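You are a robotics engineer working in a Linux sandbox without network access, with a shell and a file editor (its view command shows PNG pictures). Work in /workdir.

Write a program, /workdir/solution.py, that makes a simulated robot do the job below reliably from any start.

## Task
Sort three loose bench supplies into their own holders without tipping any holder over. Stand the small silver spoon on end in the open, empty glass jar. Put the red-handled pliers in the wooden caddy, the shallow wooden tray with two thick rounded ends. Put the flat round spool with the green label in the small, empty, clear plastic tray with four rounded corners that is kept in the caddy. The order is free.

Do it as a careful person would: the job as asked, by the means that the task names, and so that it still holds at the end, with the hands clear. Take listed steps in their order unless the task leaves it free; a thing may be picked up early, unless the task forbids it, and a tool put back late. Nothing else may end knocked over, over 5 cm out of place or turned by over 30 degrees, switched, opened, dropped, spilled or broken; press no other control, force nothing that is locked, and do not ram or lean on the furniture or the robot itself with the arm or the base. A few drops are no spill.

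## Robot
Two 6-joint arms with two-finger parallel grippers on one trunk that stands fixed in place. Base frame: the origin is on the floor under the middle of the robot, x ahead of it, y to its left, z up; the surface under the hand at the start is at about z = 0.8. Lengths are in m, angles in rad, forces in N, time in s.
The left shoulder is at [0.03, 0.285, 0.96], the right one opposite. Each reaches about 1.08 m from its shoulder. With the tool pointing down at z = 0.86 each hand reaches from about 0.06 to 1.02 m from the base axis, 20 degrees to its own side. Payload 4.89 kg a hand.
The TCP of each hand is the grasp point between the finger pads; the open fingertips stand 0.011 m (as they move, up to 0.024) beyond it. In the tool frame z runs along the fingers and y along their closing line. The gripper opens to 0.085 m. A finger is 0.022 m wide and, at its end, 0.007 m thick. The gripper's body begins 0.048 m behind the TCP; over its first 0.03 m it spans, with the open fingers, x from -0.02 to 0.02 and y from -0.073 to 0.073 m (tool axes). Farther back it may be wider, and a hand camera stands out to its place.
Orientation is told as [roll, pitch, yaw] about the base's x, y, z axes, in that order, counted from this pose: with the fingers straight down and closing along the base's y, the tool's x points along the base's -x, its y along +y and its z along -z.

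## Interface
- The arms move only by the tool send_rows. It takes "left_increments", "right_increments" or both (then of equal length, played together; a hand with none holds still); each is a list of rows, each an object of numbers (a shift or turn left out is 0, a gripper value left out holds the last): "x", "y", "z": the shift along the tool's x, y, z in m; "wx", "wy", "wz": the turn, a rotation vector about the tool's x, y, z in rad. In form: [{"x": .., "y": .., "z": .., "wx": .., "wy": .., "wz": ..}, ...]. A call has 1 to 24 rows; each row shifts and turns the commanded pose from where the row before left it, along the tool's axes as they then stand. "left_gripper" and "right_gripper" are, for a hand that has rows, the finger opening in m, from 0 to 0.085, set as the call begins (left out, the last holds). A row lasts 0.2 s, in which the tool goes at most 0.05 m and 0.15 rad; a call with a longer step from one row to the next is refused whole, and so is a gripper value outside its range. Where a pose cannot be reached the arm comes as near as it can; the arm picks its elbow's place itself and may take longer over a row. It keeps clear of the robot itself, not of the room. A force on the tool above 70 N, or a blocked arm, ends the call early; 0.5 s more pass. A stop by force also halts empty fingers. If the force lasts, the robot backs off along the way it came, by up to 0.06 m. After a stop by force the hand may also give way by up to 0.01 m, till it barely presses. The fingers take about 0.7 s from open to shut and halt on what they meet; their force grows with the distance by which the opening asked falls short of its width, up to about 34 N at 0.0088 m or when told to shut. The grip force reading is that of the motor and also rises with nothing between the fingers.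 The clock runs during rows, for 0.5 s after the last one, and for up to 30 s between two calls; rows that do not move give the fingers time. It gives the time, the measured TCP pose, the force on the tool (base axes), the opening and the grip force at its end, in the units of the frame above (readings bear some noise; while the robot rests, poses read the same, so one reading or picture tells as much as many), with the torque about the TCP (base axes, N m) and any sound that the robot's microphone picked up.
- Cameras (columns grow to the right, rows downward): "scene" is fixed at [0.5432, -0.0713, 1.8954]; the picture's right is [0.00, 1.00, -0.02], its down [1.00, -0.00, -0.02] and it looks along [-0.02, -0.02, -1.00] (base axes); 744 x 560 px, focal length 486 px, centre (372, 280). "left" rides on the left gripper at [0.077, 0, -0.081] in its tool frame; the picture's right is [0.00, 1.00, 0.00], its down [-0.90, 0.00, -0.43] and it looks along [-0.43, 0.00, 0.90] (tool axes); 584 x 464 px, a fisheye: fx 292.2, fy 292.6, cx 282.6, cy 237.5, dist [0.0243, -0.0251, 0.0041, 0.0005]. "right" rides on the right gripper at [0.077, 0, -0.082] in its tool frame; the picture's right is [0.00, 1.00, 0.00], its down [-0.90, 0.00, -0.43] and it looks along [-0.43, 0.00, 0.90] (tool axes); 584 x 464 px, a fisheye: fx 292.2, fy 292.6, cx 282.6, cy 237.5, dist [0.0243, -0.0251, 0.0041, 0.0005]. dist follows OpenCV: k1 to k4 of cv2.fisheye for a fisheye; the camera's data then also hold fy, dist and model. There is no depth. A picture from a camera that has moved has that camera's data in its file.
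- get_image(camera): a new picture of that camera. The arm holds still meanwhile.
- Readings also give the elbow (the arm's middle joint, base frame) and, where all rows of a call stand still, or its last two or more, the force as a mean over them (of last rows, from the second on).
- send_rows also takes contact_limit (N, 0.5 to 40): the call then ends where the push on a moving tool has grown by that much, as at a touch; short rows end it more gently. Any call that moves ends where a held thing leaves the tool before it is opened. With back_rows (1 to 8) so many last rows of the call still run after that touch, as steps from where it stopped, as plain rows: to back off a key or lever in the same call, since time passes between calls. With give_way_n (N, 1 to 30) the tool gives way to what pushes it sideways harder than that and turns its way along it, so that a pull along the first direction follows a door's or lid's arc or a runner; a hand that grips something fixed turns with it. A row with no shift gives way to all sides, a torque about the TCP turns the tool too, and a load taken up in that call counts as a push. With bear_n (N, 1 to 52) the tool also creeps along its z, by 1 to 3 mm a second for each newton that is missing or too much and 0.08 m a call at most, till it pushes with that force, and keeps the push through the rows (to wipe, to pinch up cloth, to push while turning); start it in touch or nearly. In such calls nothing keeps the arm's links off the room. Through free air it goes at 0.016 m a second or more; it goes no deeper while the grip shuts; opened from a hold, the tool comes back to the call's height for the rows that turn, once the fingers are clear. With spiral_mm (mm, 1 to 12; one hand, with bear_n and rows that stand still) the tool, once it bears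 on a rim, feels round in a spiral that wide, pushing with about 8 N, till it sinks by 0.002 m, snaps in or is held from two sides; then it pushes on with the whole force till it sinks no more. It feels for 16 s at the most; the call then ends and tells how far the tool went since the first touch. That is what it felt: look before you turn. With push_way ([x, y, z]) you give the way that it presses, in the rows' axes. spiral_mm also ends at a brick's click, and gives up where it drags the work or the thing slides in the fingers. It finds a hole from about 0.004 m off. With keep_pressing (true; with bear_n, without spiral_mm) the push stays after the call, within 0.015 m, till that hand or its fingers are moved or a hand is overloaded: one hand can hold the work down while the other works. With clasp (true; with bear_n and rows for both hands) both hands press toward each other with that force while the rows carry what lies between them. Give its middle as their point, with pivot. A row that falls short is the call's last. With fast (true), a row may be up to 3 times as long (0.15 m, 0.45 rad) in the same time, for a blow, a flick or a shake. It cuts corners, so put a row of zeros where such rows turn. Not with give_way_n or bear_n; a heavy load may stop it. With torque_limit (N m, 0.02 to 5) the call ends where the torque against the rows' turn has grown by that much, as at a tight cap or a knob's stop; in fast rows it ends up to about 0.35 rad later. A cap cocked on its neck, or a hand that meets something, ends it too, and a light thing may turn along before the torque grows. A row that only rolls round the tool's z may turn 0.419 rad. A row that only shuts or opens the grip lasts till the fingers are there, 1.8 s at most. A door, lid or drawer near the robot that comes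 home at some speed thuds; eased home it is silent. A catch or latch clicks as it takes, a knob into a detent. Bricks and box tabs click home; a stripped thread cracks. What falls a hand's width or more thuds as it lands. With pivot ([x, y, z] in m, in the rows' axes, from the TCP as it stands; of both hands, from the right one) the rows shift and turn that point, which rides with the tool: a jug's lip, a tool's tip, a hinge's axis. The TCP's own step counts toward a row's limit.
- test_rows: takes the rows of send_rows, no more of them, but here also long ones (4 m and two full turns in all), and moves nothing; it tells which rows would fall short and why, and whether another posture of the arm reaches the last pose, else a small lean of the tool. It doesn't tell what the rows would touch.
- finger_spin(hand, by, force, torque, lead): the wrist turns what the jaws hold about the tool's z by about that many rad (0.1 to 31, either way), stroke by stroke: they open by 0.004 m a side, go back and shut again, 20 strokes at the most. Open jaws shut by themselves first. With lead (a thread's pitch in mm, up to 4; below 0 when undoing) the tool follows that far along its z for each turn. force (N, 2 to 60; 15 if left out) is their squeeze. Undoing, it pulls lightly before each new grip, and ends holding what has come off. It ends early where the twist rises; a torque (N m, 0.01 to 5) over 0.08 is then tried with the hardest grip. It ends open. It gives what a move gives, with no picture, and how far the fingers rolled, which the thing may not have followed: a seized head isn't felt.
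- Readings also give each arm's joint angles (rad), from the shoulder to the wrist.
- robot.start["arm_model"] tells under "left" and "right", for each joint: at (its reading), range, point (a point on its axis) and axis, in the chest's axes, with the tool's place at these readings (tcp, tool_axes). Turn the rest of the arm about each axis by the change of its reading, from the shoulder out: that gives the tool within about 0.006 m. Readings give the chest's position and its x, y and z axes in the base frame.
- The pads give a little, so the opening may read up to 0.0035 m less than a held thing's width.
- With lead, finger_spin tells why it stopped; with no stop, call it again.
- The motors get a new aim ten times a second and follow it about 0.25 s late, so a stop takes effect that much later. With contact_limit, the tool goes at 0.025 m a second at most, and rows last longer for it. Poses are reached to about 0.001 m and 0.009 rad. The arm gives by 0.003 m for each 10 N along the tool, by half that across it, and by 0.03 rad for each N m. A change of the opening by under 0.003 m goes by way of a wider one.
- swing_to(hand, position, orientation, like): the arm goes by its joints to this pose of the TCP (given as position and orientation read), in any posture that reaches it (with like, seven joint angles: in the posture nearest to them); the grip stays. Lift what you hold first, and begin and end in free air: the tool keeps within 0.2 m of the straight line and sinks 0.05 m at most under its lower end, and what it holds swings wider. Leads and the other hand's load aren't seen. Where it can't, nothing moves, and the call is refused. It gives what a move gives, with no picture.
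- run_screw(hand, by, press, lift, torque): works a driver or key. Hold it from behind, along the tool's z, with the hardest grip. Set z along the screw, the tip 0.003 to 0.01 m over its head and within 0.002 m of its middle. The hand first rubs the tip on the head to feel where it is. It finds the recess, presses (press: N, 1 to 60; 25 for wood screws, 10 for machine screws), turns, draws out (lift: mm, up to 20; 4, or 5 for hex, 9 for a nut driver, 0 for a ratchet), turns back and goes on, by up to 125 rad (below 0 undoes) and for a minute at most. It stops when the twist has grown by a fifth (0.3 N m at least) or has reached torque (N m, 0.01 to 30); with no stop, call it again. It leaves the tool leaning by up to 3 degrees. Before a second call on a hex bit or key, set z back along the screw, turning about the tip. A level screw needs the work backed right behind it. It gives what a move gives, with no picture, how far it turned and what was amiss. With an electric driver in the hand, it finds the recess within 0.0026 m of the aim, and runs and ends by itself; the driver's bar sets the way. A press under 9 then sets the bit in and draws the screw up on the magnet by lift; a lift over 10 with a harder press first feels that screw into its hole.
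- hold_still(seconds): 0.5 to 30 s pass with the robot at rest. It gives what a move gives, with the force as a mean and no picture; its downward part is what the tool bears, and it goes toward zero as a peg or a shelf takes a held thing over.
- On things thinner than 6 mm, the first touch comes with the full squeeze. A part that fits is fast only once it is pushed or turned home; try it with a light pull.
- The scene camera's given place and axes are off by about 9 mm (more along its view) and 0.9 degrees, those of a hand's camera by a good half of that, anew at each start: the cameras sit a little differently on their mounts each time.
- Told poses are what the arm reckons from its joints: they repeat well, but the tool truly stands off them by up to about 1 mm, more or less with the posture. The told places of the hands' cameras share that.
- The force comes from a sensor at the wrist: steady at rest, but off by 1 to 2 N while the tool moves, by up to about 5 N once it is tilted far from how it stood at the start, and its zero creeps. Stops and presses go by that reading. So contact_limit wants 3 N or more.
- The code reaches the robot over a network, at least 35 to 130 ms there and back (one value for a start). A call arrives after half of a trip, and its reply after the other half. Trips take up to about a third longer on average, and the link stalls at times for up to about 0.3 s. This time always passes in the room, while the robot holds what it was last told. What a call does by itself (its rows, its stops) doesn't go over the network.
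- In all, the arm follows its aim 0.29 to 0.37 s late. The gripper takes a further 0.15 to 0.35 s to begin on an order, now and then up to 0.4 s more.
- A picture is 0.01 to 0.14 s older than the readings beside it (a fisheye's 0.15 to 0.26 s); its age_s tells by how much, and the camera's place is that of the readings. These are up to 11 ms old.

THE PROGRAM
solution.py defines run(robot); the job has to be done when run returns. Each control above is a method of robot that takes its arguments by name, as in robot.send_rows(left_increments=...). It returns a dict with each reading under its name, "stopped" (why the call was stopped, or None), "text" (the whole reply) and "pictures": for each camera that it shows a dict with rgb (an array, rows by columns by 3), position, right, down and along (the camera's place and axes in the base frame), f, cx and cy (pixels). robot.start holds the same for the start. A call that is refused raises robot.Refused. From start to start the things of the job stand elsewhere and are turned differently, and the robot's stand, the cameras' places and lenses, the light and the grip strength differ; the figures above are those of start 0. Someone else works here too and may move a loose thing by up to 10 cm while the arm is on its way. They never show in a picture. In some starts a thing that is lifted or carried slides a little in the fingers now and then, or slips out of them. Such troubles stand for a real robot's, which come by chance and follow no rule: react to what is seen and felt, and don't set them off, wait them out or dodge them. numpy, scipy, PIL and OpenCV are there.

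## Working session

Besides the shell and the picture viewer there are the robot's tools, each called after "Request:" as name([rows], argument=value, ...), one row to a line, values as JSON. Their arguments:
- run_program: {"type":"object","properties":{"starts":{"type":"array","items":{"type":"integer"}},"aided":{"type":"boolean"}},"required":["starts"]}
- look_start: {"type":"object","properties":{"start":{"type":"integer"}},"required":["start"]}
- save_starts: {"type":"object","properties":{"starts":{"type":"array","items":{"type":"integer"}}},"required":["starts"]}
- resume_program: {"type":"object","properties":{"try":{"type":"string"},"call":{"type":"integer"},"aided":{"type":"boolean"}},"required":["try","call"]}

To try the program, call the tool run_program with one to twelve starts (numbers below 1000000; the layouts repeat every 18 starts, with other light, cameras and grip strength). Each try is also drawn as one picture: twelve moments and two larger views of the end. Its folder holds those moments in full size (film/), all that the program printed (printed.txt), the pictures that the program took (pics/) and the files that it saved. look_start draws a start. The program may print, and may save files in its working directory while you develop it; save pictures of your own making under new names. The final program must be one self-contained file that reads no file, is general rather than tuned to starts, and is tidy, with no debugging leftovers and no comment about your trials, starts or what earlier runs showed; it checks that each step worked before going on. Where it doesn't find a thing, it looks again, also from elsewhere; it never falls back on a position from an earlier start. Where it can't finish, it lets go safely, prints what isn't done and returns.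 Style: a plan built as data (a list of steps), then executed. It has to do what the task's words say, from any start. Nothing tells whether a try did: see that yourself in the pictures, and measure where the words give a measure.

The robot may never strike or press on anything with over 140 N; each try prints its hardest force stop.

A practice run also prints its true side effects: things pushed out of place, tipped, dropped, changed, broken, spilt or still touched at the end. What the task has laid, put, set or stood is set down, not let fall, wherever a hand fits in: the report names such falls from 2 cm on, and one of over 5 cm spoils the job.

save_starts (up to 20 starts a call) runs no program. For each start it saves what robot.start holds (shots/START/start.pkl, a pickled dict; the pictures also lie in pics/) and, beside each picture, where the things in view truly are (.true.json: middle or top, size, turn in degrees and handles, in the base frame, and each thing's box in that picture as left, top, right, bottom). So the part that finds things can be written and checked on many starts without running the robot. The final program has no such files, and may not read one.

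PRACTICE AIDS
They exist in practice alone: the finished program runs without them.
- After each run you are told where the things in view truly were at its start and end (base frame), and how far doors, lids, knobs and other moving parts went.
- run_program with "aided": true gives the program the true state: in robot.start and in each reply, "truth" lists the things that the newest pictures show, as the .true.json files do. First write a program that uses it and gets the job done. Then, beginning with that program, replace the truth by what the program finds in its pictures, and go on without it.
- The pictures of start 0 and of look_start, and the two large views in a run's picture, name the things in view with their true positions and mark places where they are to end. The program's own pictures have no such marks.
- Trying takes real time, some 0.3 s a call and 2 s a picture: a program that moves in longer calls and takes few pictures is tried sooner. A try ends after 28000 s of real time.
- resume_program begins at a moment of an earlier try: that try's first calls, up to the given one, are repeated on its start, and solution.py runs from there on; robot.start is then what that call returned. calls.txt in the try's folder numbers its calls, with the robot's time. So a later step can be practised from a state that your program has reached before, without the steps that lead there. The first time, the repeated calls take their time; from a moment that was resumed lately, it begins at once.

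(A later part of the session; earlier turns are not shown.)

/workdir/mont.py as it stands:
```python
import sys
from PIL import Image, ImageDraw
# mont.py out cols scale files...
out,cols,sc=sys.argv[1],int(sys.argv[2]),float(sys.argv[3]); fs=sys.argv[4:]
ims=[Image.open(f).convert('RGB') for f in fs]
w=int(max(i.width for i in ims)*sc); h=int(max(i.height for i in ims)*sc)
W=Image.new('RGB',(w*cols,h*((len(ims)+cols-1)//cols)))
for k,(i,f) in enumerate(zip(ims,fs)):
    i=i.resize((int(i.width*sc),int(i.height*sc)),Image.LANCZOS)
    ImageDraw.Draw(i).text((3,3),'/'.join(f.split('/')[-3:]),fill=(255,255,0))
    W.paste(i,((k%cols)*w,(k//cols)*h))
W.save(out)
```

Request:
run_program(starts=[0,1,2,3,4,5])

```text
start 0: the program ran to its end; ended at 53 s after 39 calls; force stops 0; side effects: none; picture: runs/004_start0/film.png
truly, at the start (base frame, m): bead spoon middle [0.499, -0.236, 0.807], turned -15.0 degrees; empty bead jar middle [0.64, -0.203, 0.839], turned 142.0 degrees; pliers middle [0.879, -0.19, 0.808], turned 176.0 degrees; wooden caddy middle [0.521, 0.126, 0.828], turned 83.0 degrees; stretch cord spool middle [0.447, -0.14, 0.806], turned 78.0 degrees; clear spool tray middle [0.573, 0.038, 0.812], turned 83.0 degrees; cleaner lid middle [0.681, -0.35, 0.916], turned to -0.0 degrees (shut 0.0, open 100.0); ultrasonic cleaner plug middle [0.408, -0.3, 0.885], turned 90.0 degrees; ultrasonic cleaner middle [0.697, -0.35, 0.855], turned 90.0 degrees; ultrasonic cleaner cord middle [0.496, -0.328, 0.811]; cleaner start key middle [0.781, -0.35, 0.854], slid to -0.0 (shut 0.0, open 0.002); glue carton middle [0.601, 0.165, 0.818], turned 83.0 degrees; small glue bottle middle [0.601, 0.173, 0.815], turned 160.0 degrees; bead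 reamer middle [0.566, 0.187, 0.81], turned 82.0 degrees; tweezer leg middle [0.517, 0.217, 0.809], turned to -0.0 degrees (shut 0.0, open 2.0); beaded bangle middle [0.57, -0.51, 0.804], turned 90.0 degrees
truly, at the end (base frame, m): bead spoon middle [0.499, -0.236, 0.807], turned -15.0 degrees; empty bead jar middle [0.64, -0.203, 0.839], turned 142.0 degrees; pliers middle [0.879, -0.19, 0.808], turned 176.0 degrees; wooden caddy middle [0.521, 0.126, 0.828], turned 83.0 degrees; stretch cord spool middle [0.447, -0.14, 0.806], turned 78.0 degrees; clear spool tray middle [0.573, 0.038, 0.812], turned 83.0 degrees; bench polisher plug middle [0.408, -0.78, 0.885], turned 90.0 degrees; UV resin lamp plug middle [0.408, 0.61, 0.885], turned 90.0 degrees; bag sealer plug middle [0.408, 0.83, 0.885], turned 90.0 degrees; felt polishing wheel middle [0.65, -0.698, 0.91], turned to -3600.0 degrees (shut -3600.0, open 3600.0); bag sealer cord middle [0.482, 0.822, 0.812]; UV resin lamp cord middle [0.482, 0.602, 0.812]; bench polisher cord middle [0.5, -0.794, 0.811]
truly, parts that move: cleaner lid turns from 0 (shut) to 100 (open) degrees: -0 at the start, -0 to -0 on the way, -0 at the end; cleaner start key slides from 0 (shut) to 2 (open) mm: -0 at the start, -0 to -0 on the way, -0 at the end; tweezer leg turns from 0 (shut) to 2 (open) degrees: -0 at the start, -0 to -0 on the way, -0 at the end; felt polishing wheel turns from -3600 (shut) to 3600 (open) degrees: -3600 at the start, -3600 to -3600 on the way, -3600 at the end
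0.7798 -0.1726  1.0383] err [-0.2  0.4  0.3] [-0.007  0.003 -0.002] w 0.0853 F [-0.2, 0.6, 0.3] t 13.5  
[0.157, 0.656, 0.0, 0.956, 1.607, 1.578, -1.414] [0.3151, -0.3729, 1.2972]
[ 0.7796 -0.1729  1.0383]
reach True 0.2306425798112339
move r 15 [ 0.8373 -0.0993  1.0186] err [0.3 0.7 0.6] [-0.002 -0.003  0.004] w 0.0853 F [0.1, 0.1, 0.1] t 18.5  
[0.232, 0.929, 0.0, 0.525, 1.456, 1.573, 0.229] [0.3899, -0.335, 1.2151]
[ 0.8373 -0.0993  1.0187]
reach True 0.2568505569956947
move r 4 [ 0.7152 -0.1204  1.0814] err [-0.4 -0.4  0.7] [0.008 0.002 0.001] w 0.0853 F [-0.7, 0.6, -0.2] t 21.5  
[0.262, 0.401, 0.0, 1.326, 1.981, 1.63, 0.255] [0.2179, -0.37, 1.3509]
[ 0.7155 -0.1201  1.0801]
reach True 0.2138412637972582
move r 8 [ 0.4644 -0.1695  1.0172] err [0.1 0.5 0.6] [-0.002 -0.005 -0.002] w 0.0853 F [1.3, 0.1, 0.1] t 25.1  
[0.229, 0.136, 0.0, 1.702, 1.501, 1.494, 0.218] [0.1139, -0.3998, 1.3809]
[ 0.4645 -0.1694  1.0172]
reach True 0.6325913794225736
move r 8 [0.5528 0.17   1.0201] err [-0.4  0.  -0.8] [-0.005  0.     0.001] w 0.0853 F [1.2, 0.9, -0.1] t 28.7  
[0.651, 0.82, 0.0, 0.684, 1.293, 1.417, 0.634] [0.303, -0.2258, 1.2502]
[0.5529 0.17   1.0201]
reach True 1.313754992965246
move r 8 [0.4031 0.0887 1.0453] err [0.5 0.6 0.3] [ 0.005  0.005 -0.003] w 0.0853 F [-0.3, -0.2, -0.4] t 32.5  
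[0.789, 0.272, 0.0, 1.517, 1.812, 1.648, 1.314] [0.1359, -0.334, 1.369]
[0.4031 0.0884 1.0454]
reach True 2.1233045254235714
move r 9 [ 0.2791 -0.1268  1.0384] err [-0.9  0.2  0.4] [-0.002 -0.005 -0.   ] w 0.0853 F [0.3, 0.5, 0.0] t 36.3  
[0.557, -0.344, 0.0, 2.121, 1.778, 1.574, 2.128] [-0.0661, -0.49, 1.3601]
[ 0.2792 -0.1268  1.0381]
reach True 2.060799459694864
move r 5 [ 0.481  -0.116   1.0814] err [ 1.  -0.4  0.7] [ 0.004 -0.002 -0.002] w 0.0853 F [-0.5, -0.1, 0.3] t 39.3  
[0.473, 0.126, 0.0, 1.585, 1.592, 1.801, 2.059] [0.104, -0.3889, 1.3818]
[ 0.4811 -0.116   1.0811]
reach True 1.8096441754968107
move r 6 [ 0.6798 -0.0924  1.0255] err [-0.2 -0.8 -0.4] [-0.001  0.002 -0.003] w 0.0853 F [0.0, 0.6, 0.3] t 42.8  
[0.234, 0.454, 0.0, 1.328, 1.822, 1.401, 1.813] [0.2401, -0.3698, 1.3421]
[ 0.6797 -0.0921  1.0256]
reach True 1.9826152770309782
move r 9 [ 0.5308 -0.4195  1.0591] err [ 0.3 -0.5  1.1] [0.003 0.    0.004] w 0.0853 F [0.5, -0.2, 0.0] t 46.7  
[-0.288, -0.075, 0.0, 1.857, 1.782, 1.567, 1.977] [0.031, -0.4041, 1.3841]
[ 0.5309 -0.4192  1.0592]
move r 22 [ 0.3497 -0.7001  1.1997] err [-0.3 -0.1 -0.3] [ 0.004 -0.002 -0.001] w 0.0853 F [0.7, 0.3, 0.1] t 53.1

start 1: the program ran to its end; ended at 53 s after 39 calls; force stops 0; side effects: none; picture: runs/004_start1/film.png
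truly, at the start (base frame, m): bead spoon middle [0.455, -0.198, 0.807], turned -13.0 degrees; empty bead jar middle [0.798, -0.191, 0.839], turned 20.0 degrees; pliers middle [0.924, -0.104, 0.808], turned 7.0 degrees; wooden caddy middle [0.571, 0.126, 0.828], turned 83.0 degrees; stretch cord spool middle [0.621, -0.159, 0.806], turned 177.0 degrees; clear spool tray middle [0.623, 0.038, 0.812], turned 83.0 degrees; beading wire spool middle [0.591, 0.109, 0.812], turned 32.0 degrees; spool plug middle [0.539, 0.085, 0.811], turned 90.0 degrees; clear thread spool middle [0.546, 0.039, 0.81], turned 90.0 degrees; bead reamer middle [0.616, 0.187, 0.81], turned 82.0 degrees; glue carton middle [0.651, 0.165, 0.818], turned 83.0 degrees; tweezer leg middle [0.567, 0.217, 0.809], turned to -0.0 degrees (shut 0.0, open 2.0); steel tweezers middle [0.572, 0.219, 0.806], turned 16.0 degrees; cleaner lid middle [0.731, -0.35, 0.916], turned to -0.0 degrees (shut 0.0, open 100.0); ultrasonic cleaner plug middle [0.458, -0.3, 0.885], turned 90.0 degrees; needle case cap middle [0.679, -0.038, 0.818], turned 83.0 degrees
truly, at the end (base frame, m): bead spoon middle [0.455, -0.198, 0.807], turned -13.0 degrees; empty bead jar middle [0.798, -0.191, 0.839], turned 20.0 degrees; pliers middle [0.924, -0.104, 0.808], turned 7.0 degrees; wooden caddy middle [0.571, 0.126, 0.828], turned 83.0 degrees; stretch cord spool middle [0.621, -0.159, 0.806], turned 177.0 degrees; clear spool tray middle [0.623, 0.038, 0.812], turned 83.0 degrees; bench polisher plug middle [0.458, -0.78, 0.885], turned 90.0 degrees; UV resin lamp plug middle [0.458, 0.61, 0.885], turned 90.0 degrees; bag sealer cord middle [0.531, 0.823, 0.812]; UV resin lamp cord middle [0.532, 0.602, 0.812];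 bench polisher cord middle [0.55, -0.794, 0.811]
truly, parts that move: tweezer leg turns from 0 (shut) to 2 (open) degrees: -0 at the start, -0 to -0 on the way, -0 at the end; cleaner lid turns from 0 (shut) to 100 (open) degrees: -0 at the start, -0 to -0 on the way, -0 at the end; cleaner start key slides from 0 (shut) to 2 (open) mm: -0 at the start, -0 to -0 on the way, -0 at the end; felt polishing wheel turns from -3600 (shut) to 3600 (open) degrees: -3600 at the start, -3600 to -3600 on the way, -3600 at the end
 -0.173   1.0374] err [ 0.3  0.  -0.6] [0.002 0.004 0.003] w 0.0852 F [-0.3, -0.3, -0.4] t 13.3  
[0.154, 0.654, 0.0, 0.96, 1.611, 1.569, -1.421] [0.3149, -0.374, 1.2968]
[ 0.7797 -0.1731  1.038 ]
reach True 0.2306338296335404
move r 15 [ 0.8368 -0.1001  1.0178] err [-0.2 -0.1 -0.2] [-0.003  0.004 -0.003] w 0.0852 F [-0.6, 0.1, -0.2] t 18.3  
[0.23, 0.93, 0.0, 0.52, 1.449, 1.574, 0.234] [0.3901, -0.3351, 1.2141]
[ 0.8368 -0.1     1.0182]
reach True 0.2568347735298375
move r 4 [ 0.7163 -0.1205  1.0801] err [ 0.7 -0.5 -0.6] [-0.    -0.001 -0.004] w 0.0852 F [0.2, 0.3, 0.0] t 21.0  
[0.265, 0.405, 0.0, 1.325, 1.984, 1.641, 0.258] [0.22, -0.369, 1.351]
[ 0.7158 -0.12    1.0801]
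reach True 0.21383505922244309
move r 8 [ 0.4643 -0.1709  1.0164] err [-0.  -0.9 -0.2] [ 0.    -0.003  0.   ] w 0.0852 F [0.1, 0.1, -0.8] t 24.5  
[0.227, 0.134, 0.0, 1.703, 1.503, 1.496, 0.213] [0.1141, -0.3999, 1.381]
[ 0.4644 -0.1708  1.0164]
reach True 0.6325918866340269
move r 8 [0.552  0.1697 1.0215] err [-1.2 -0.3  0.6] [0.002 0.005 0.006] w 0.0852 F [-0.5, 0.0, 0.1] t 28.9  
[0.649, 0.82, 0.0, 0.684, 1.29, 1.412, 0.625] [0.3031, -0.2271, 1.25]
[0.552  0.1697 1.0215]
reach True 1.3137358456860724
move r 8 [0.4016 0.0884 1.0443] err [-1.   0.3 -0.7] [-0.003 -0.005 -0.002] w 0.0852 F [-0.4, 0.2, -0.1] t 33.4  
[0.796, 0.272, 0.0, 1.52, 1.817, 1.662, 1.319] [0.1352, -0.3341, 1.369]
[0.4016 0.0884 1.0444]
reach True 2.1232832460813977
move r 9 [ 0.281  -0.1268  1.0377] err [ 1.   0.2 -0.3] [ 0.001 -0.002  0.002] w 0.0852 F [-0.8, 0.1, -0.1] t 37.1  
[0.552, -0.342, 0.0, 2.121, 1.782, 1.571, 2.121] [-0.065, -0.4889, 1.3599]
[ 0.2811 -0.1266  1.0378]
reach True 2.060764550563762
move r 5 [ 0.4799 -0.1163  1.08  ] err [-0.1 -0.7 -0.7] [ 0.005  0.009 -0.003] w 0.0852 F [-0.9, 0.4, -0.2] t 40.0  
[0.471, 0.127, 0.0, 1.583, 1.585, 1.794, 2.058] [0.105, -0.3888, 1.382]
[ 0.4795 -0.1163  1.0799]
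reach True 1.8096457145554687
move r 6 [ 0.6804 -0.0915  1.0264] err [0.4 0.1 0.5] [-0.007 -0.     0.002] w 0.0852 F [0.3, 0.1, -0.5] t 43.1  
[0.237, 0.456, 0.0, 1.321, 1.815, 1.408, 1.81] [0.2401, -0.3689, 1.3421]
[ 0.6803 -0.0914  1.0263]
reach True 1.9825991841791564
move r 9 [ 0.53   -0.4187  1.0575] err [-0.5  0.3 -0.5] [ 0.004 -0.001  0.002] w 0.0852 F [0.0, 0.1, -0.2] t 46.8  
[-0.288, -0.077, 0.0, 1.864, 1.787, 1.567, 1.979] [0.031, -0.4041, 1.3841]
[ 0.5304 -0.4187  1.0575]
move r 22 [ 0.3493 -0.7001  1.1999] err [-0.7 -0.1 -0.1] [ 0.003 -0.004 -0.002] w 0.0852 F [-0.2, 0.1, -0.5] t 53.1

start 2: the program ran to its end; ended at 49 s after 39 calls; force stops 0; side effects: none; picture: runs/004_start2/film.png
truly, at the start (base frame, m): bead spoon middle [0.288, -0.143, 0.807], turned 116.0 degrees; empty bead jar middle [0.471, -0.133, 0.839], turned -52.0 degrees; pliers middle [0.802, -0.052, 0.808], turned 8.0 degrees; wooden caddy middle [0.371, 0.176, 0.828], turned 83.0 degrees; stretch cord spool middle [0.581, -0.124, 0.806], turned -77.0 degrees; clear spool tray middle [0.423, 0.088, 0.812], turned 83.0 degrees; cleaner lid middle [0.531, -0.3, 0.916], turned to -0.0 degrees (shut 0.0, open 100.0); teardrop blank middle [0.608, 0.165, 0.812], turned 28.0 degrees; leaf charm middle [0.572, 0.204, 0.812], turned 94.0 degrees; tangle of findings middle [0.6, 0.185, 0.807], turned 90.0 degrees; tangle of chain middle [0.588, 0.167, 0.807], turned 90.0 degrees; tangle of chain middle [0.57, 0.191, 0.807], turned 90.0 degrees; tangle of chain middle [0.634, 0.167, 0.807], turned 90.0 degrees; tangle of findings middle [0.639, 0.195, 0.807], turned 90.0 degrees; tangle of findings middle [0.598, 0.227, 0.807], turned 90.0 degrees; crystal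 slider bead middle [0.678, 0.183, 0.814], turned 44.0 degrees
truly, at the end (base frame, m): bead spoon middle [0.288, -0.143, 0.807], turned 116.0 degrees; empty bead jar middle [0.471, -0.133, 0.839], turned -52.0 degrees; pliers middle [0.802, -0.052, 0.808], turned 8.0 degrees; wooden caddy middle [0.371, 0.176, 0.828], turned 83.0 degrees; stretch cord spool middle [0.581, -0.124, 0.806], turned -77.0 degrees; clear spool tray middle [0.423, 0.088, 0.812], turned 83.0 degrees; felt polishing wheel middle [0.5, -0.648, 0.91], turned to -3600.0 degrees (shut -3600.0, open 3600.0); cleaner lid middle [0.531, -0.3, 0.916], turned to -0.0 degrees (shut 0.0, open 100.0); polishing rouge bar middle [0.5, -0.54, 0.812], turned 170.0 degrees; beaded bangle middle [0.51, -0.46, 0.804], turned 90.0 degrees; beaded bangle middle [0.42, -0.46, 0.804], turned 90.0 degrees; water jug middle [0.68, -0.48, 0.872], turned -180.0 degrees; UV resin lamp plug middle [0.258, 0.66, 0.885], turned 90.0 degrees; ultrasonic cleaner middle [0.547, -0.3, 0.855], turned 90.0 degrees; UV lamp start key middle [0.53, 0.695, 0.892], slid to -0.0 (shut 0.0, open 0.002); bag sealer plug middle [0.258, 0.88, 0.885], turned 90.0 degrees
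truly, parts that move: cleaner lid turns from 0 (shut) to 100 (open) degrees: -0 at the start, -0 to -0 on the way, -0 at the end; UV lamp start key slides from 0 (shut) to 2 (open) mm: -0 at the start, -0 to -0 on the way, -0 at the end; cleaner start key slides from 0 (shut) to 2 (open) mm: -0 at the start, -0 to -0 on the way, -0 at the end; UV lamp drawer slides from 0 (shut) to 100 (open) mm: 0 at the start, 0 to 0 on the way, 0 at the end; tweezer leg turns from 0 (shut) to 2 (open) degrees: -0 at the start, -0 to -0 on the way, -0 at the end; felt polishing wheel turns from -3600 (shut) to 3600 (open) degrees: -3600 at the start, -3600 to -3600 on the way, -3600 at the end
0, 0.2] t 13.3  
[0.155, 0.651, 0.0, 0.965, 1.616, 1.576, -1.417] [0.314, -0.3729, 1.2981]
[ 0.7799 -0.173   1.0374]
reach True 0.2303231689141605
move r 15 [ 0.8366 -0.1     1.0176] err [-0.4  0.  -0.4] [ 0.     0.002 -0.003] w 0.0851 F [0.1, 0.5, 0.2] t 18.2  
[0.23, 0.929, 0.0, 0.527, 1.452, 1.571, 0.234] [0.3899, -0.336, 1.2149]
[ 0.8366 -0.1004  1.0178]
reach True 0.2564540464512702
move r 4 [ 0.716  -0.1202  1.0805] err [ 0.4 -0.2 -0.2] [ 0.002  0.002 -0.001] w 0.0851 F [-0.3, 0.2, 0.4] t 20.9  
[0.265, 0.405, 0.0, 1.323, 1.979, 1.637, 0.257] [0.22, -0.37, 1.3509]
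[ 0.7159 -0.12    1.0809]
reach True 0.21336845276822383
move r 8 [ 0.4646 -0.1695  1.0171] err [0.3 0.5 0.5] [ 0.    -0.005  0.   ] w 0.0851 F [1.3, 0.4, -0.1] t 24.4  
[0.227, 0.136, 0.0, 1.702, 1.503, 1.494, 0.215] [0.1139, -0.4, 1.3809]
[ 0.4649 -0.1695  1.017 ]
reach True 0.632258489835648
move r 8 [0.5523 0.1699 1.0197] err [-0.9 -0.1 -1.2] [-0.003  0.005  0.001] w 0.0851 F [0.7, 0.8, -0.1] t 27.9  
[0.649, 0.822, 0.0, 0.682, 1.29, 1.414, 0.632] [0.304, -0.2261, 1.2491]
[0.5526 0.1697 1.0199]
reach True 1.3133207319190376
move r 8 [0.4028 0.0888 1.0452] err [0.2 0.7 0.2] [-0.001 -0.002 -0.003] w 0.0851 F [0.1, 1.2, 0.0] t 31.4  
[0.792, 0.274, 0.0, 1.515, 1.813, 1.658, 1.319] [0.1359, -0.3329, 1.3691]
[0.403  0.089  1.0449]
reach True 2.122512438163116
move r 9 [ 0.2797 -0.1269  1.0376] err [-0.3  0.1 -0.4] [-0.002  0.    -0.002] w 0.0851 F [0.4, 1.0, 0.0] t 35.3  
[0.555, -0.34, 0.0, 2.121, 1.778, 1.573, 2.128] [-0.065, -0.489, 1.3609]
[ 0.2798 -0.1267  1.0377]
reach True 2.0602933256541536
move r 5 [ 0.4802 -0.1159  1.08  ] err [ 0.2 -0.3 -0.7] [ 0.009 -0.    -0.   ] w 0.0851 F [-0.7, 1.8, 0.5] t 38.2  
[0.471, 0.124, 0.0, 1.59, 1.597, 1.794, 2.056] [0.1041, -0.3901, 1.3819]
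[ 0.4801 -0.1156  1.0813]
reach True 1.8092401720290394
move r 6 [ 0.6794 -0.0912  1.0265] err [-0.6  0.4  0.6] [0.001 0.    0.002] w 0.0851 F [-0.7, 0.1, 0.9] t 41.3  
[0.236, 0.452, 0.0, 1.328, 1.822, 1.4, 1.808] [0.2389, -0.3701, 1.342]
[ 0.6796 -0.0914  1.026 ]
reach True 1.9821475214526252
move r 9 [ 0.5308 -0.4186  1.0593] err [0.3 0.4 1.3] [ 0.002 -0.006 -0.003] w 0.0851 F [-0.1, 0.9, 0.2] t 45.0  
[-0.288, -0.079, 0.0, 1.862, 1.789, 1.567, 1.984] [0.0301, -0.4038, 1.384]
[ 0.5309 -0.4186  1.0593]
move r 22 [ 0.4694 -0.5142  1.1065] err [119.4 185.8 -93.5] [ 0.004 -0.003 -0.9  ] w 0.0851 F [-0.1, 0.6, -0.2] t 48.6 stopped in row 10 (right hand): the arm was blocked; the commanded pose is now the measure

start 3: the program ran to its end; ended at 55 s after 39 calls; force stops 0; side effects: none; picture: runs/004_start3/film.png
truly, at the start (base frame, m): bead spoon middle [0.409, -0.054, 0.807], turned 176.0 degrees; empty bead jar middle [0.62, -0.121, 0.839], turned -15.0 degrees; pliers middle [0.92, -0.079, 0.808], turned 131.0 degrees; wooden caddy middle [0.521, 0.176, 0.828], turned 83.0 degrees; stretch cord spool middle [0.509, -0.159, 0.806], turned -53.0 degrees; clear spool tray middle [0.573, 0.088, 0.812], turned 83.0 degrees; cleaner lid middle [0.681, -0.3, 0.916], turned to -0.0 degrees (shut 0.0, open 100.0); marked zip packet middle [0.694, 0.281, 0.817], turned 136.0 degrees; square glass bead middle [0.754, 0.307, 0.826], turned 164.0 degrees; bead box lid middle [0.768, 0.338, 0.824], turned to 180.0 degrees (shut 0.0, open 180.0); glue carton middle [0.601, 0.215, 0.818], turned 83.0 degrees; tangle of findings middle [0.719, 0.229, 0.807], turned 90.0 degrees; leaf charm middle [0.722, 0.204, 0.812], turned 94.0 degrees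; ultrasonic cleaner plug middle [0.408, -0.25, 0.885], turned 90.0 degrees; empty earring card middle [0.799, 0.296, 0.816], turned 89.0 degrees; tangle of findings middle [0.748, 0.227, 0.807], turned 90.0 degrees
truly, at the end (base frame, m): bead spoon middle [0.409, -0.054, 0.807], turned 176.0 degrees; empty bead jar middle [0.62, -0.121, 0.839], turned -15.0 degrees; pliers middle [0.92, -0.079, 0.808], turned 131.0 degrees; wooden caddy middle [0.521, 0.176, 0.828], turned 83.0 degrees; stretch cord spool middle [0.509, -0.159, 0.806], turned -53.0 degrees; clear spool tray middle [0.573, 0.088, 0.812], turned 83.0 degrees; bench polisher plug middle [0.408, -0.73, 0.885], turned 90.0 degrees; UV resin lamp plug middle [0.408, 0.66, 0.885], turned 90.0 degrees; UV resin lamp cord middle [0.482, 0.652, 0.812]; bench polisher cord middle [0.5, -0.744, 0.811]; felt polishing wheel middle [0.65, -0.648, 0.91], turned to -3600.0 degrees (shut -3600.0, open 3600.0); bag sealer cord middle [0.482, 0.872, 0.812]
truly, parts that move: cleaner lid turns from 0 (shut) to 100 (open) degrees: -0 at the start, -0 to -0 on the way, -0 at the end; bead box lid turns from 0 (shut) to 180 (open) degrees: 180 at the start, 180 to 180 on the way, 180 at the end; cleaner start key slides from 0 (shut) to 2 (open) mm: -0 at the start, -0 to -0 on the way, -0 at the end; tweezer leg turns from 0 (shut) to 2 (open) degrees: -0 at the start, -0 to -0 on the way, -0 at the end; felt polishing wheel turns from -3600 (shut) to 3600 (open) degrees: -3600 at the start, -3600 to -3600 on the way, -3600 at the end
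ve r 6 [ 0.7798 -0.1728  1.0373] err [-0.2  0.2 -0.7] [ 0.     0.005 -0.002] w 0.085 F [-0.5, 0.5, 1.0] t 13.4  
[0.154, 0.654, 0.0, 0.96, 1.609, 1.571, -1.415] [0.3149, -0.373, 1.2972]
[ 0.7796 -0.1731  1.0374]
reach True 0.230490474553529
move r 15 [ 0.8373 -0.0993  1.0179] err [ 0.3  0.7 -0.1] [-0.002  0.002  0.001] w 0.085 F [0.4, -0.7, 0.3] t 18.4  
[0.232, 0.934, 0.0, 0.517, 1.449, 1.573, 0.229] [0.3912, -0.335, 1.2132]
[ 0.8372 -0.0991  1.018 ]
reach True 0.2566699974002421
move r 4 [ 0.7162 -0.1198  1.0804] err [ 0.6  0.2 -0.3] [ 0.005 -0.    -0.002] w 0.085 F [0.2, 1.1, 0.1] t 22.2  
[0.264, 0.403, 0.0, 1.325, 1.983, 1.634, 0.258] [0.2187, -0.37, 1.3511]
[ 0.7162 -0.1197  1.0805]
reach True 0.2136218945102719
move r 8 [ 0.464  -0.1711  1.0154] err [-0.3 -1.1 -1.2] [-0.002 -0.005  0.001] w 0.085 F [0.0, -0.4, 0.4] t 25.7  
[0.227, 0.136, 0.0, 1.707, 1.504, 1.497, 0.215] [0.114, -0.4, 1.3808]
[ 0.4644 -0.171   1.0154]
reach True 0.6325817561882336
move r 8 [0.5525 0.1711 1.0208] err [-0.7  1.1 -0.1] [-0.004 -0.002  0.001] w 0.085 F [0.4, -0.4, 0.8] t 29.3  
[0.651, 0.822, 0.0, 0.682, 1.293, 1.417, 0.635] [0.3029, -0.2261, 1.249]
[0.5528 0.1702 1.0209]
reach True 1.3137889916429335
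move r 8 [0.4029 0.0882 1.0458] err [0.3 0.1 0.8] [ 0.004  0.001 -0.003] w 0.085 F [0.3, -0.3, 0.5] t 32.9  
[0.789, 0.271, 0.0, 1.518, 1.813, 1.651, 1.314] [0.135, -0.3339, 1.37]
[0.403  0.0883 1.0457]
reach True 2.1231799781711223
move r 9 [ 0.2803 -0.1271  1.038 ] err [ 0.3 -0.1  0. ] [ 0.002 -0.002 -0.002] w 0.085 F [0.3, 0.0, 0.3] t 36.8  
[0.552, -0.344, 0.0, 2.121, 1.78, 1.571, 2.124] [-0.0661, -0.4889, 1.36]
[ 0.2804 -0.1269  1.038 ]
reach True 2.0606584145617077
move r 5 [ 0.4791 -0.1155  1.0821] err [-0.9  0.1  1.4] [-0.     0.003  0.001] w 0.085 F [-0.3, 0.5, 0.2] t 40.6  
[0.475, 0.127, 0.0, 1.58, 1.581, 1.801, 2.059] [0.1049, -0.389, 1.382]
[ 0.4792 -0.1155  1.0821]
reach True 1.8094676474767375
move r 6 [ 0.6794 -0.0917  1.0267] err [-0.6 -0.1  0.8] [-0.006  0.004 -0.002] w 0.085 F [-0.1, -0.2, 1.1] t 43.8  
[0.237, 0.456, 0.0, 1.323, 1.815, 1.407, 1.813] [0.2401, -0.3691, 1.342]
[ 0.6797 -0.0919  1.0263]
reach True 1.9821151891341378
move r 9 [ 0.5316 -0.4189  1.0566] err [ 1.1  0.1 -1.4] [0.006 0.001 0.005] w 0.085 F [-0.5, 0.5, 0.7] t 48.5  
[-0.288, -0.072, 0.0, 1.861, 1.787, 1.566, 1.974] [0.0328, -0.4051, 1.3842]
[ 0.5316 -0.4189  1.0567]
move r 22 [ 0.3494 -0.6992  1.202 ] err [-0.6  0.8  2. ] [-0.005 -0.002 -0.   ] w 0.085 F [-0.1, 0.2, 0.4] t 54.9

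start 4: the program ran to its end; ended at 49 s after 39 calls; force stops 0; side effects: none; picture: runs/004_start4/film.png
truly, at the start (base frame, m): bead spoon middle [0.275, -0.148, 0.807], turned -42.0 degrees; empty bead jar middle [0.411, -0.181, 0.839], turned 0.0 degrees; pliers middle [0.754, -0.071, 0.808], turned -21.0 degrees; wooden caddy middle [0.371, 0.176, 0.828], turned 83.0 degrees; stretch cord spool middle [0.453, -0.09, 0.806], turned -138.0 degrees; clear spool tray middle [0.423, 0.088, 0.812], turned 83.0 degrees; cleaner lid middle [0.531, -0.3, 0.916], turned to -0.0 degrees (shut 0.0, open 100.0); ultrasonic cleaner middle [0.547, -0.3, 0.855], turned 90.0 degrees; cleaner start key middle [0.631, -0.3, 0.854], slid to -0.0 (shut 0.0, open 0.002); leaf charm middle [0.572, 0.204, 0.812], turned 94.0 degrees; teardrop blank middle [0.608, 0.165, 0.812], turned 28.0 degrees; tangle of chain middle [0.57, 0.191, 0.807], turned 90.0 degrees; tangle of chain middle [0.588, 0.167, 0.807], turned 90.0 degrees; glue carton middle [0.451, 0.215, 0.818], turned 83.0 degrees; tangle of findings middle [0.6, 0.185, 0.807], turned 90.0 degrees; tangle of findings middle [0.569, 0.229, 0.807], turned 90.0 degrees
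truly, at the end (base frame, m): bead spoon middle [0.275, -0.148, 0.807], turned -42.0 degrees; empty bead jar middle [0.411, -0.181, 0.839], turned 0.0 degrees; pliers middle [0.754, -0.071, 0.808], turned -21.0 degrees; wooden caddy middle [0.371, 0.176, 0.828], turned 83.0 degrees; stretch cord spool middle [0.453, -0.09, 0.806], turned -138.0 degrees; clear spool tray middle [0.423, 0.088, 0.812], turned 83.0 degrees; felt polishing wheel middle [0.5, -0.648, 0.91], turned to -3600.0 degrees (shut -3600.0, open 3600.0); cleaner lid middle [0.531, -0.3, 0.916], turned to -0.0 degrees (shut 0.0, open 100.0); polishing rouge bar middle [0.5, -0.54, 0.812], turned 170.0 degrees; beaded bangle middle [0.51, -0.46, 0.804], turned 90.0 degrees; beaded bangle middle [0.42, -0.46, 0.804], turned 90.0 degrees; water jug middle [0.68, -0.48, 0.872], turned -180.0 degrees; UV resin lamp plug middle [0.258, 0.66, 0.885], turned 90.0 degrees; ultrasonic cleaner middle [0.547, -0.3, 0.855], turned 90.0 degrees; UV lamp start key middle [0.53, 0.695, 0.892], slid to -0.0 (shut 0.0, open 0.002); cleaner start key middle [0.631, -0.3, 0.854], slid to -0.0 (shut 0.0, open 0.002)
truly, parts that move: cleaner lid turns from 0 (shut) to 100 (open) degrees: -0 at the start, -0 to -0 on the way, -0 at the end; cleaner start key slides from 0 (shut) to 2 (open) mm: -0 at the start, -0 to -0 on the way, -0 at the end; UV lamp start key slides from 0 (shut) to 2 (open) mm: -0 at the start, -0 to -0 on the way, -0 at the end; sealer arm turns from -28 (shut) to 0 (open) degrees: -28 at the start, -28 to -28 on the way, -28 at the end; tweezer leg turns from 0 (shut) to 2 (open) degrees: -0 at the start, -0 to -0 on the way, -0 at the end; felt polishing wheel turns from -3600 (shut) to 3600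 (open) degrees: -3600 at the start, -3600 to -3600 on the way, -3600 at the end
t 13.5  
[0.157, 0.649, 0.0, 0.97, 1.621, 1.574, -1.415] [0.3131, -0.373, 1.2989]
[ 0.7788 -0.1723  1.0377]
reach True 0.2307365035294173
move r 15 [ 0.8371 -0.0996  1.018 ] err [0.1 0.4 0. ] [-0.001  0.002 -0.002] w 0.0853 F [0.5, 0.2, 0.5] t 18.4  
[0.23, 0.932, 0.0, 0.518, 1.447, 1.573, 0.232] [0.391, -0.3351, 1.2128]
[ 0.8371 -0.0996  1.0181]
reach True 0.2569778116267122
move r 4 [ 0.7162 -0.1208  1.0809] err [ 0.6 -0.8  0.2] [ 0.004  0.002 -0.001] w 0.0853 F [-1.2, 0.1, 0.8] t 21.1  
[0.262, 0.403, 0.0, 1.323, 1.979, 1.634, 0.255] [0.2189, -0.3699, 1.351]
[ 0.7163 -0.1207  1.081 ]
reach True 0.2139774135791814
move r 8 [ 0.4642 -0.1699  1.0166] err [-0.1  0.1 -0. ] [-0.002 -0.005  0.001] w 0.0853 F [0.5, 0.8, -0.8] t 24.7  
[0.229, 0.136, 0.0, 1.702, 1.503, 1.497, 0.216] [0.1149, -0.4, 1.381]
[ 0.4644 -0.1697  1.0164]
reach True 0.6327790775941404
move r 8 [0.5532 0.1699 1.0203] err [ 0.  -0.1 -0.6] [ 0.002  0.002 -0.005] w 0.0853 F [0.9, 1.4, -0.5] t 28.4  
[0.648, 0.819, 0.0, 0.691, 1.299, 1.412, 0.634] [0.3028, -0.227, 1.2509]
[0.5535 0.17   1.0203]
reach True 1.3140495989839007
move r 8 [0.4029 0.0873 1.0447] err [ 0.3 -0.8 -0.3] [-0.003 -0.005  0.006] w 0.0853 F [-0.7, -0.4, 0.0] t 31.9  
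[0.792, 0.272, 0.0, 1.522, 1.817, 1.66, 1.309] [0.135, -0.334, 1.3688]
[0.403  0.0874 1.0446]
reach True 2.1237066986319455
move r 9 [ 0.2793 -0.1265  1.0386] err [-0.7  0.5  0.6] [ 0.007  0.002 -0.003] w 0.0853 F [0.1, 0.5, 0.3] t 35.6  
[0.55, -0.346, 0.0, 2.121, 1.777, 1.564, 2.124] [-0.066, -0.4889, 1.3599]
[ 0.2794 -0.1265  1.0388]
reach True 2.061036968448268
move r 5 [ 0.4807 -0.1152  1.0803] err [ 0.7  0.4 -0.4] [-0.002  0.005 -0.004] w 0.0853 F [-1.2, 0.3, 1.1] t 38.6  
[0.475, 0.133, 0.0, 1.578, 1.581, 1.801, 2.063] [0.1069, -0.3879, 1.3809]
[ 0.4804 -0.1152  1.08  ]
reach True 1.8097609567128947
move r 6 [ 0.6796 -0.0914  1.0266] err [-0.4  0.2  0.7] [-0.006 -0.004  0.006] w 0.0853 F [0.0, 0.6, 0.2] t 41.7  
[0.237, 0.452, 0.0, 1.326, 1.822, 1.407, 1.806] [0.2391, -0.37, 1.3421]
[ 0.6797 -0.0916  1.0264]
reach True 1.982561403941247
move r 9 [ 0.5293 -0.4181  1.0582] err [-1.2  0.9  0.2] [ 0.003  0.004 -0.001] w 0.0853 F [0.0, 0.1, 0.7] t 45.5  
[-0.286, -0.077, 0.0, 1.861, 1.78, 1.569, 1.984] [0.031, -0.4042, 1.3839]
[ 0.5295 -0.418   1.0582]
move r 22 [ 0.4685 -0.5134  1.1055] err [118.5 186.6 -94.5] [ 0.004 -0.001 -0.914] w 0.0853 F [-0.1, 0.0, 0.3] t 49.1 stopped in row 10 (right hand): the arm was blocked; the commanded pose is now the measure

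start 5: the program ran to its end; ended at 53 s after 39 calls; force stops 0; side effects: none; picture: runs/004_start5/film.png
truly, at the start (base frame, m): bead spoon middle [0.333, -0.116, 0.807], turned 117.0 degrees; empty bead jar middle [0.597, -0.101, 0.839], turned -67.0 degrees; pliers middle [0.922, -0.078, 0.808], turned 168.0 degrees; wooden caddy middle [0.421, 0.226, 0.828], turned 83.0 degrees; stretch cord spool middle [0.471, -0.026, 0.806], turned 112.0 degrees; clear spool tray middle [0.473, 0.138, 0.812], turned 83.0 degrees; cleaner lid middle [0.581, -0.25, 0.916], turned to -0.0 degrees (shut 0.0, open 100.0); cleaner start key middle [0.681, -0.25, 0.854], slid to -0.0 (shut 0.0, open 0.002); ultrasonic cleaner middle [0.597, -0.25, 0.855], turned 90.0 degrees; water jug middle [0.73, -0.43, 0.872], turned -180.0 degrees; glue carton middle [0.501, 0.265, 0.818], turned 83.0 degrees; small glue bottle middle [0.501, 0.273, 0.815], turned 160.0 degrees; beaded bangle middle [0.56, -0.41, 0.804], turned 90.0 degrees; beading wire spool middle [0.441, 0.209, 0.812], turned 32.0 degrees; bead reamer middle [0.466, 0.287, 0.81], turned 82.0 degrees; leaf charm middle [0.622, 0.254, 0.812], turned 94.0 degrees
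truly, at the end (base frame, m): bead spoon middle [0.333, -0.116, 0.807], turned 117.0 degrees; empty bead jar middle [0.597, -0.101, 0.839], turned -67.0 degrees; pliers middle [0.922, -0.078, 0.808], turned 168.0 degrees; wooden caddy middle [0.421, 0.226, 0.828], turned 83.0 degrees; stretch cord spool middle [0.471, -0.026, 0.806], turned 112.0 degrees; clear spool tray middle [0.473, 0.138, 0.812], turned 83.0 degrees; bench polisher plug middle [0.308, -0.68, 0.885], turned 90.0 degrees; UV resin lamp plug middle [0.308, 0.71, 0.885], turned 90.0 degrees; felt polishing wheel middle [0.55, -0.598, 0.91], turned to -3600.0 degrees (shut -3600.0, open 3600.0); UV lamp start key middle [0.58, 0.745, 0.892], slid to -0.0 (shut 0.0, open 0.002); UV resin lamp middle [0.54, 0.71, 0.845], turned 90.0 degrees; UV resin lamp cord middle [0.382, 0.702, 0.812]; bench polisher cord middle [0.4, -0.694, 0.811]; sealer arm middle [0.582, 0.93, 0.91], turned to -28.0 degrees (shut -28.0, open 0.0); bag sealer cord middle [0.382, 0.922, 0.812]; UV lamp drawer middle [0.572, 0.71, 0.817], slid to 0.0 (shut 0.0, open 0.1)
truly, parts that move: cleaner lid turns from 0 (shut) to 100 (open) degrees: -0 at the start, -0 to -0 on the way, -0 at the end; cleaner start key slides from 0 (shut) to 2 (open) mm: -0 at the start, -0 to -0 on the way, -0 at the end; UV lamp start key slides from 0 (shut) to 2 (open) mm: -0 at the start, -0 to -0 on the way, -0 at the end; tweezer leg turns from 0 (shut) to 2 (open) degrees: -0 at the start, -0 to -0 on the way, -0 at the end; felt polishing wheel turns from -3600 (shut) to 3600 (open) degrees: -3600 at the start, -3600 to -3600 on the way, -3600 at the end; sealer arm turns from -28 (shut) to 0 (open) degrees: -28 at the start, -28 to -28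 on the way, -28 at the end; UV lamp drawer slides from 0 (shut) to 100 (open) mm: 0 at the start, 0 to 0 on the way, 0 at the end
 -0.172   1.038 ] err [-0.1  1.   0. ] [-0.007  0.002  0.   ] w 0.0851 F [0.3, -1.0, -0.4] t 13.0  
[0.157, 0.654, 0.0, 0.962, 1.613, 1.578, -1.414] [0.3138, -0.3731, 1.297]
[ 0.7799 -0.172   1.0377]
reach True 0.23053259270738446
move r 15 [ 0.8368 -0.0997  1.0185] err [-0.2  0.3  0.5] [0.004 0.002 0.004] w 0.0851 F [0.1, -0.3, -0.2] t 17.9  
[0.23, 0.929, 0.0, 0.525, 1.454, 1.567, 0.227] [0.39, -0.3359, 1.215]
[ 0.8368 -0.0997  1.0186]
reach True 0.25672486116348625
move r 4 [ 0.7164 -0.1197  1.0803] err [ 0.8  0.3 -0.4] [-0.003  0.004 -0.003] w 0.0851 F [-0.1, -1.3, -0.2] t 21.4  
[0.267, 0.408, 0.0, 1.318, 1.974, 1.642, 0.26] [0.2211, -0.3689, 1.35]
[ 0.7164 -0.1197  1.0803]
reach True 0.21367878526831385
move r 8 [ 0.4642 -0.1696  1.0165] err [-0.1  0.4 -0.1] [ 0.002 -0.007  0.001] w 0.0851 F [0.0, 0.5, -0.6] t 24.9  
[0.229, 0.134, 0.0, 1.705, 1.506, 1.494, 0.213] [0.114, -0.4, 1.3811]
[ 0.4643 -0.1694  1.0162]
reach True 0.6325953631054771
move r 8 [0.5526 0.1688 1.0219] err [-0.6 -1.2  1. ] [ 0.002 -0.002  0.   ] w 0.0851 F [-0.2, 0.5, 0.0] t 29.3  
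[0.648, 0.813, 0.0, 0.696, 1.3, 1.414, 0.632] [0.3021, -0.228, 1.2519]
[0.5526 0.1688 1.0219]
reach True 1.3138079117638588
move r 8 [0.4023 0.0891 1.0444] err [-0.3  1.  -0.6] [ 0.003  0.002 -0.001] w 0.0851 F [0.2, -0.6, -0.1] t 33.6  
[0.791, 0.274, 0.0, 1.517, 1.813, 1.651, 1.316] [0.1359, -0.3329, 1.369]
[0.4022 0.0891 1.0445]
reach True 2.123246580674981
move r 9 [ 0.2806 -0.1274  1.0387] err [ 0.6 -0.4  0.7] [-0.    -0.002 -0.   ] w 0.0851 F [0.6, 0.1, -0.1] t 37.2  
[0.552, -0.344, 0.0, 2.119, 1.777, 1.573, 2.122] [-0.0651, -0.489, 1.36]
[ 0.2806 -0.1272  1.0389]
reach True 2.06072562701599
move r 5 [ 0.4807 -0.1167  1.0807] err [ 0.7 -1.1 -0. ] [0.002 0.005 0.001] w 0.0851 F [-0.2, -0.4, 0.1] t 40.1  
[0.471, 0.129, 0.0, 1.58, 1.585, 1.799, 2.056] [0.1059, -0.3891, 1.381]
[ 0.4803 -0.1166  1.0803]
reach True 1.8095101591000626
move r 6 [ 0.6801 -0.0911  1.0273] err [0.1 0.5 1.4] [-0.005 -0.002 -0.003] w 0.0851 F [-0.6, -0.3, -0.3] t 43.1  
[0.237, 0.456, 0.0, 1.321, 1.819, 1.407, 1.815] [0.24, -0.3689, 1.3419]
[ 0.6801 -0.0911  1.0268]
reach True 1.9821894727583005
move r 9 [ 0.5307 -0.4198  1.0569] err [ 0.2 -0.8 -1.1] [ 0.003  0.001 -0.002] w 0.0851 F [-0.2, -0.3, -0.1] t 46.8  
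[-0.29, -0.073, 0.0, 1.861, 1.785, 1.567, 1.979] [0.0321, -0.4038, 1.384]
[ 0.531  -0.4195  1.0569]
move r 22 [ 0.3506 -0.701   1.1989] err [ 0.6 -1.  -1.1] [ 0.007 -0.006  0.002] w 0.0851 F [0.3, 0.0, -0.7] t 53.0
```

```bash
cd /workdir; ls runs/004_start2/film; python3 mont.py /tmp/a.png 3 0.9 runs/004_start2/film/11* runs/004_start4/film/11* runs/004_start0/film/11* $(ls runs/004_start2/pics/*right.png | tail -1) $(ls runs/004_start2/pics/*right.png | sed -n 2p) runs/004_start2/pics/000_right.png; tail -3 runs/004_start2/printed.txt
```

```text
00_0s.png
01_7s.png
02_13s.png
03_13s.png
04_19s.png
05_24s.png
06_31s.png
07_38s.png
08_45s.png
09_45s.png
10_49s.png
11_49s.png
[-0.288, -0.079, 0.0, 1.862, 1.789, 1.567, 1.984] [0.0301, -0.4038, 1.384]
[ 0.5309 -0.4186  1.0593]
move r 22 [ 0.4694 -0.5142  1.1065] err [119.4 185.8 -93.5] [ 0.004 -0.003 -0.9  ] w 0.0851 F [-0.1, 0.6, -0.2] t 48.6 stopped in row 10 (right hand): the arm was blocked; the commanded pose is now the measure 
```

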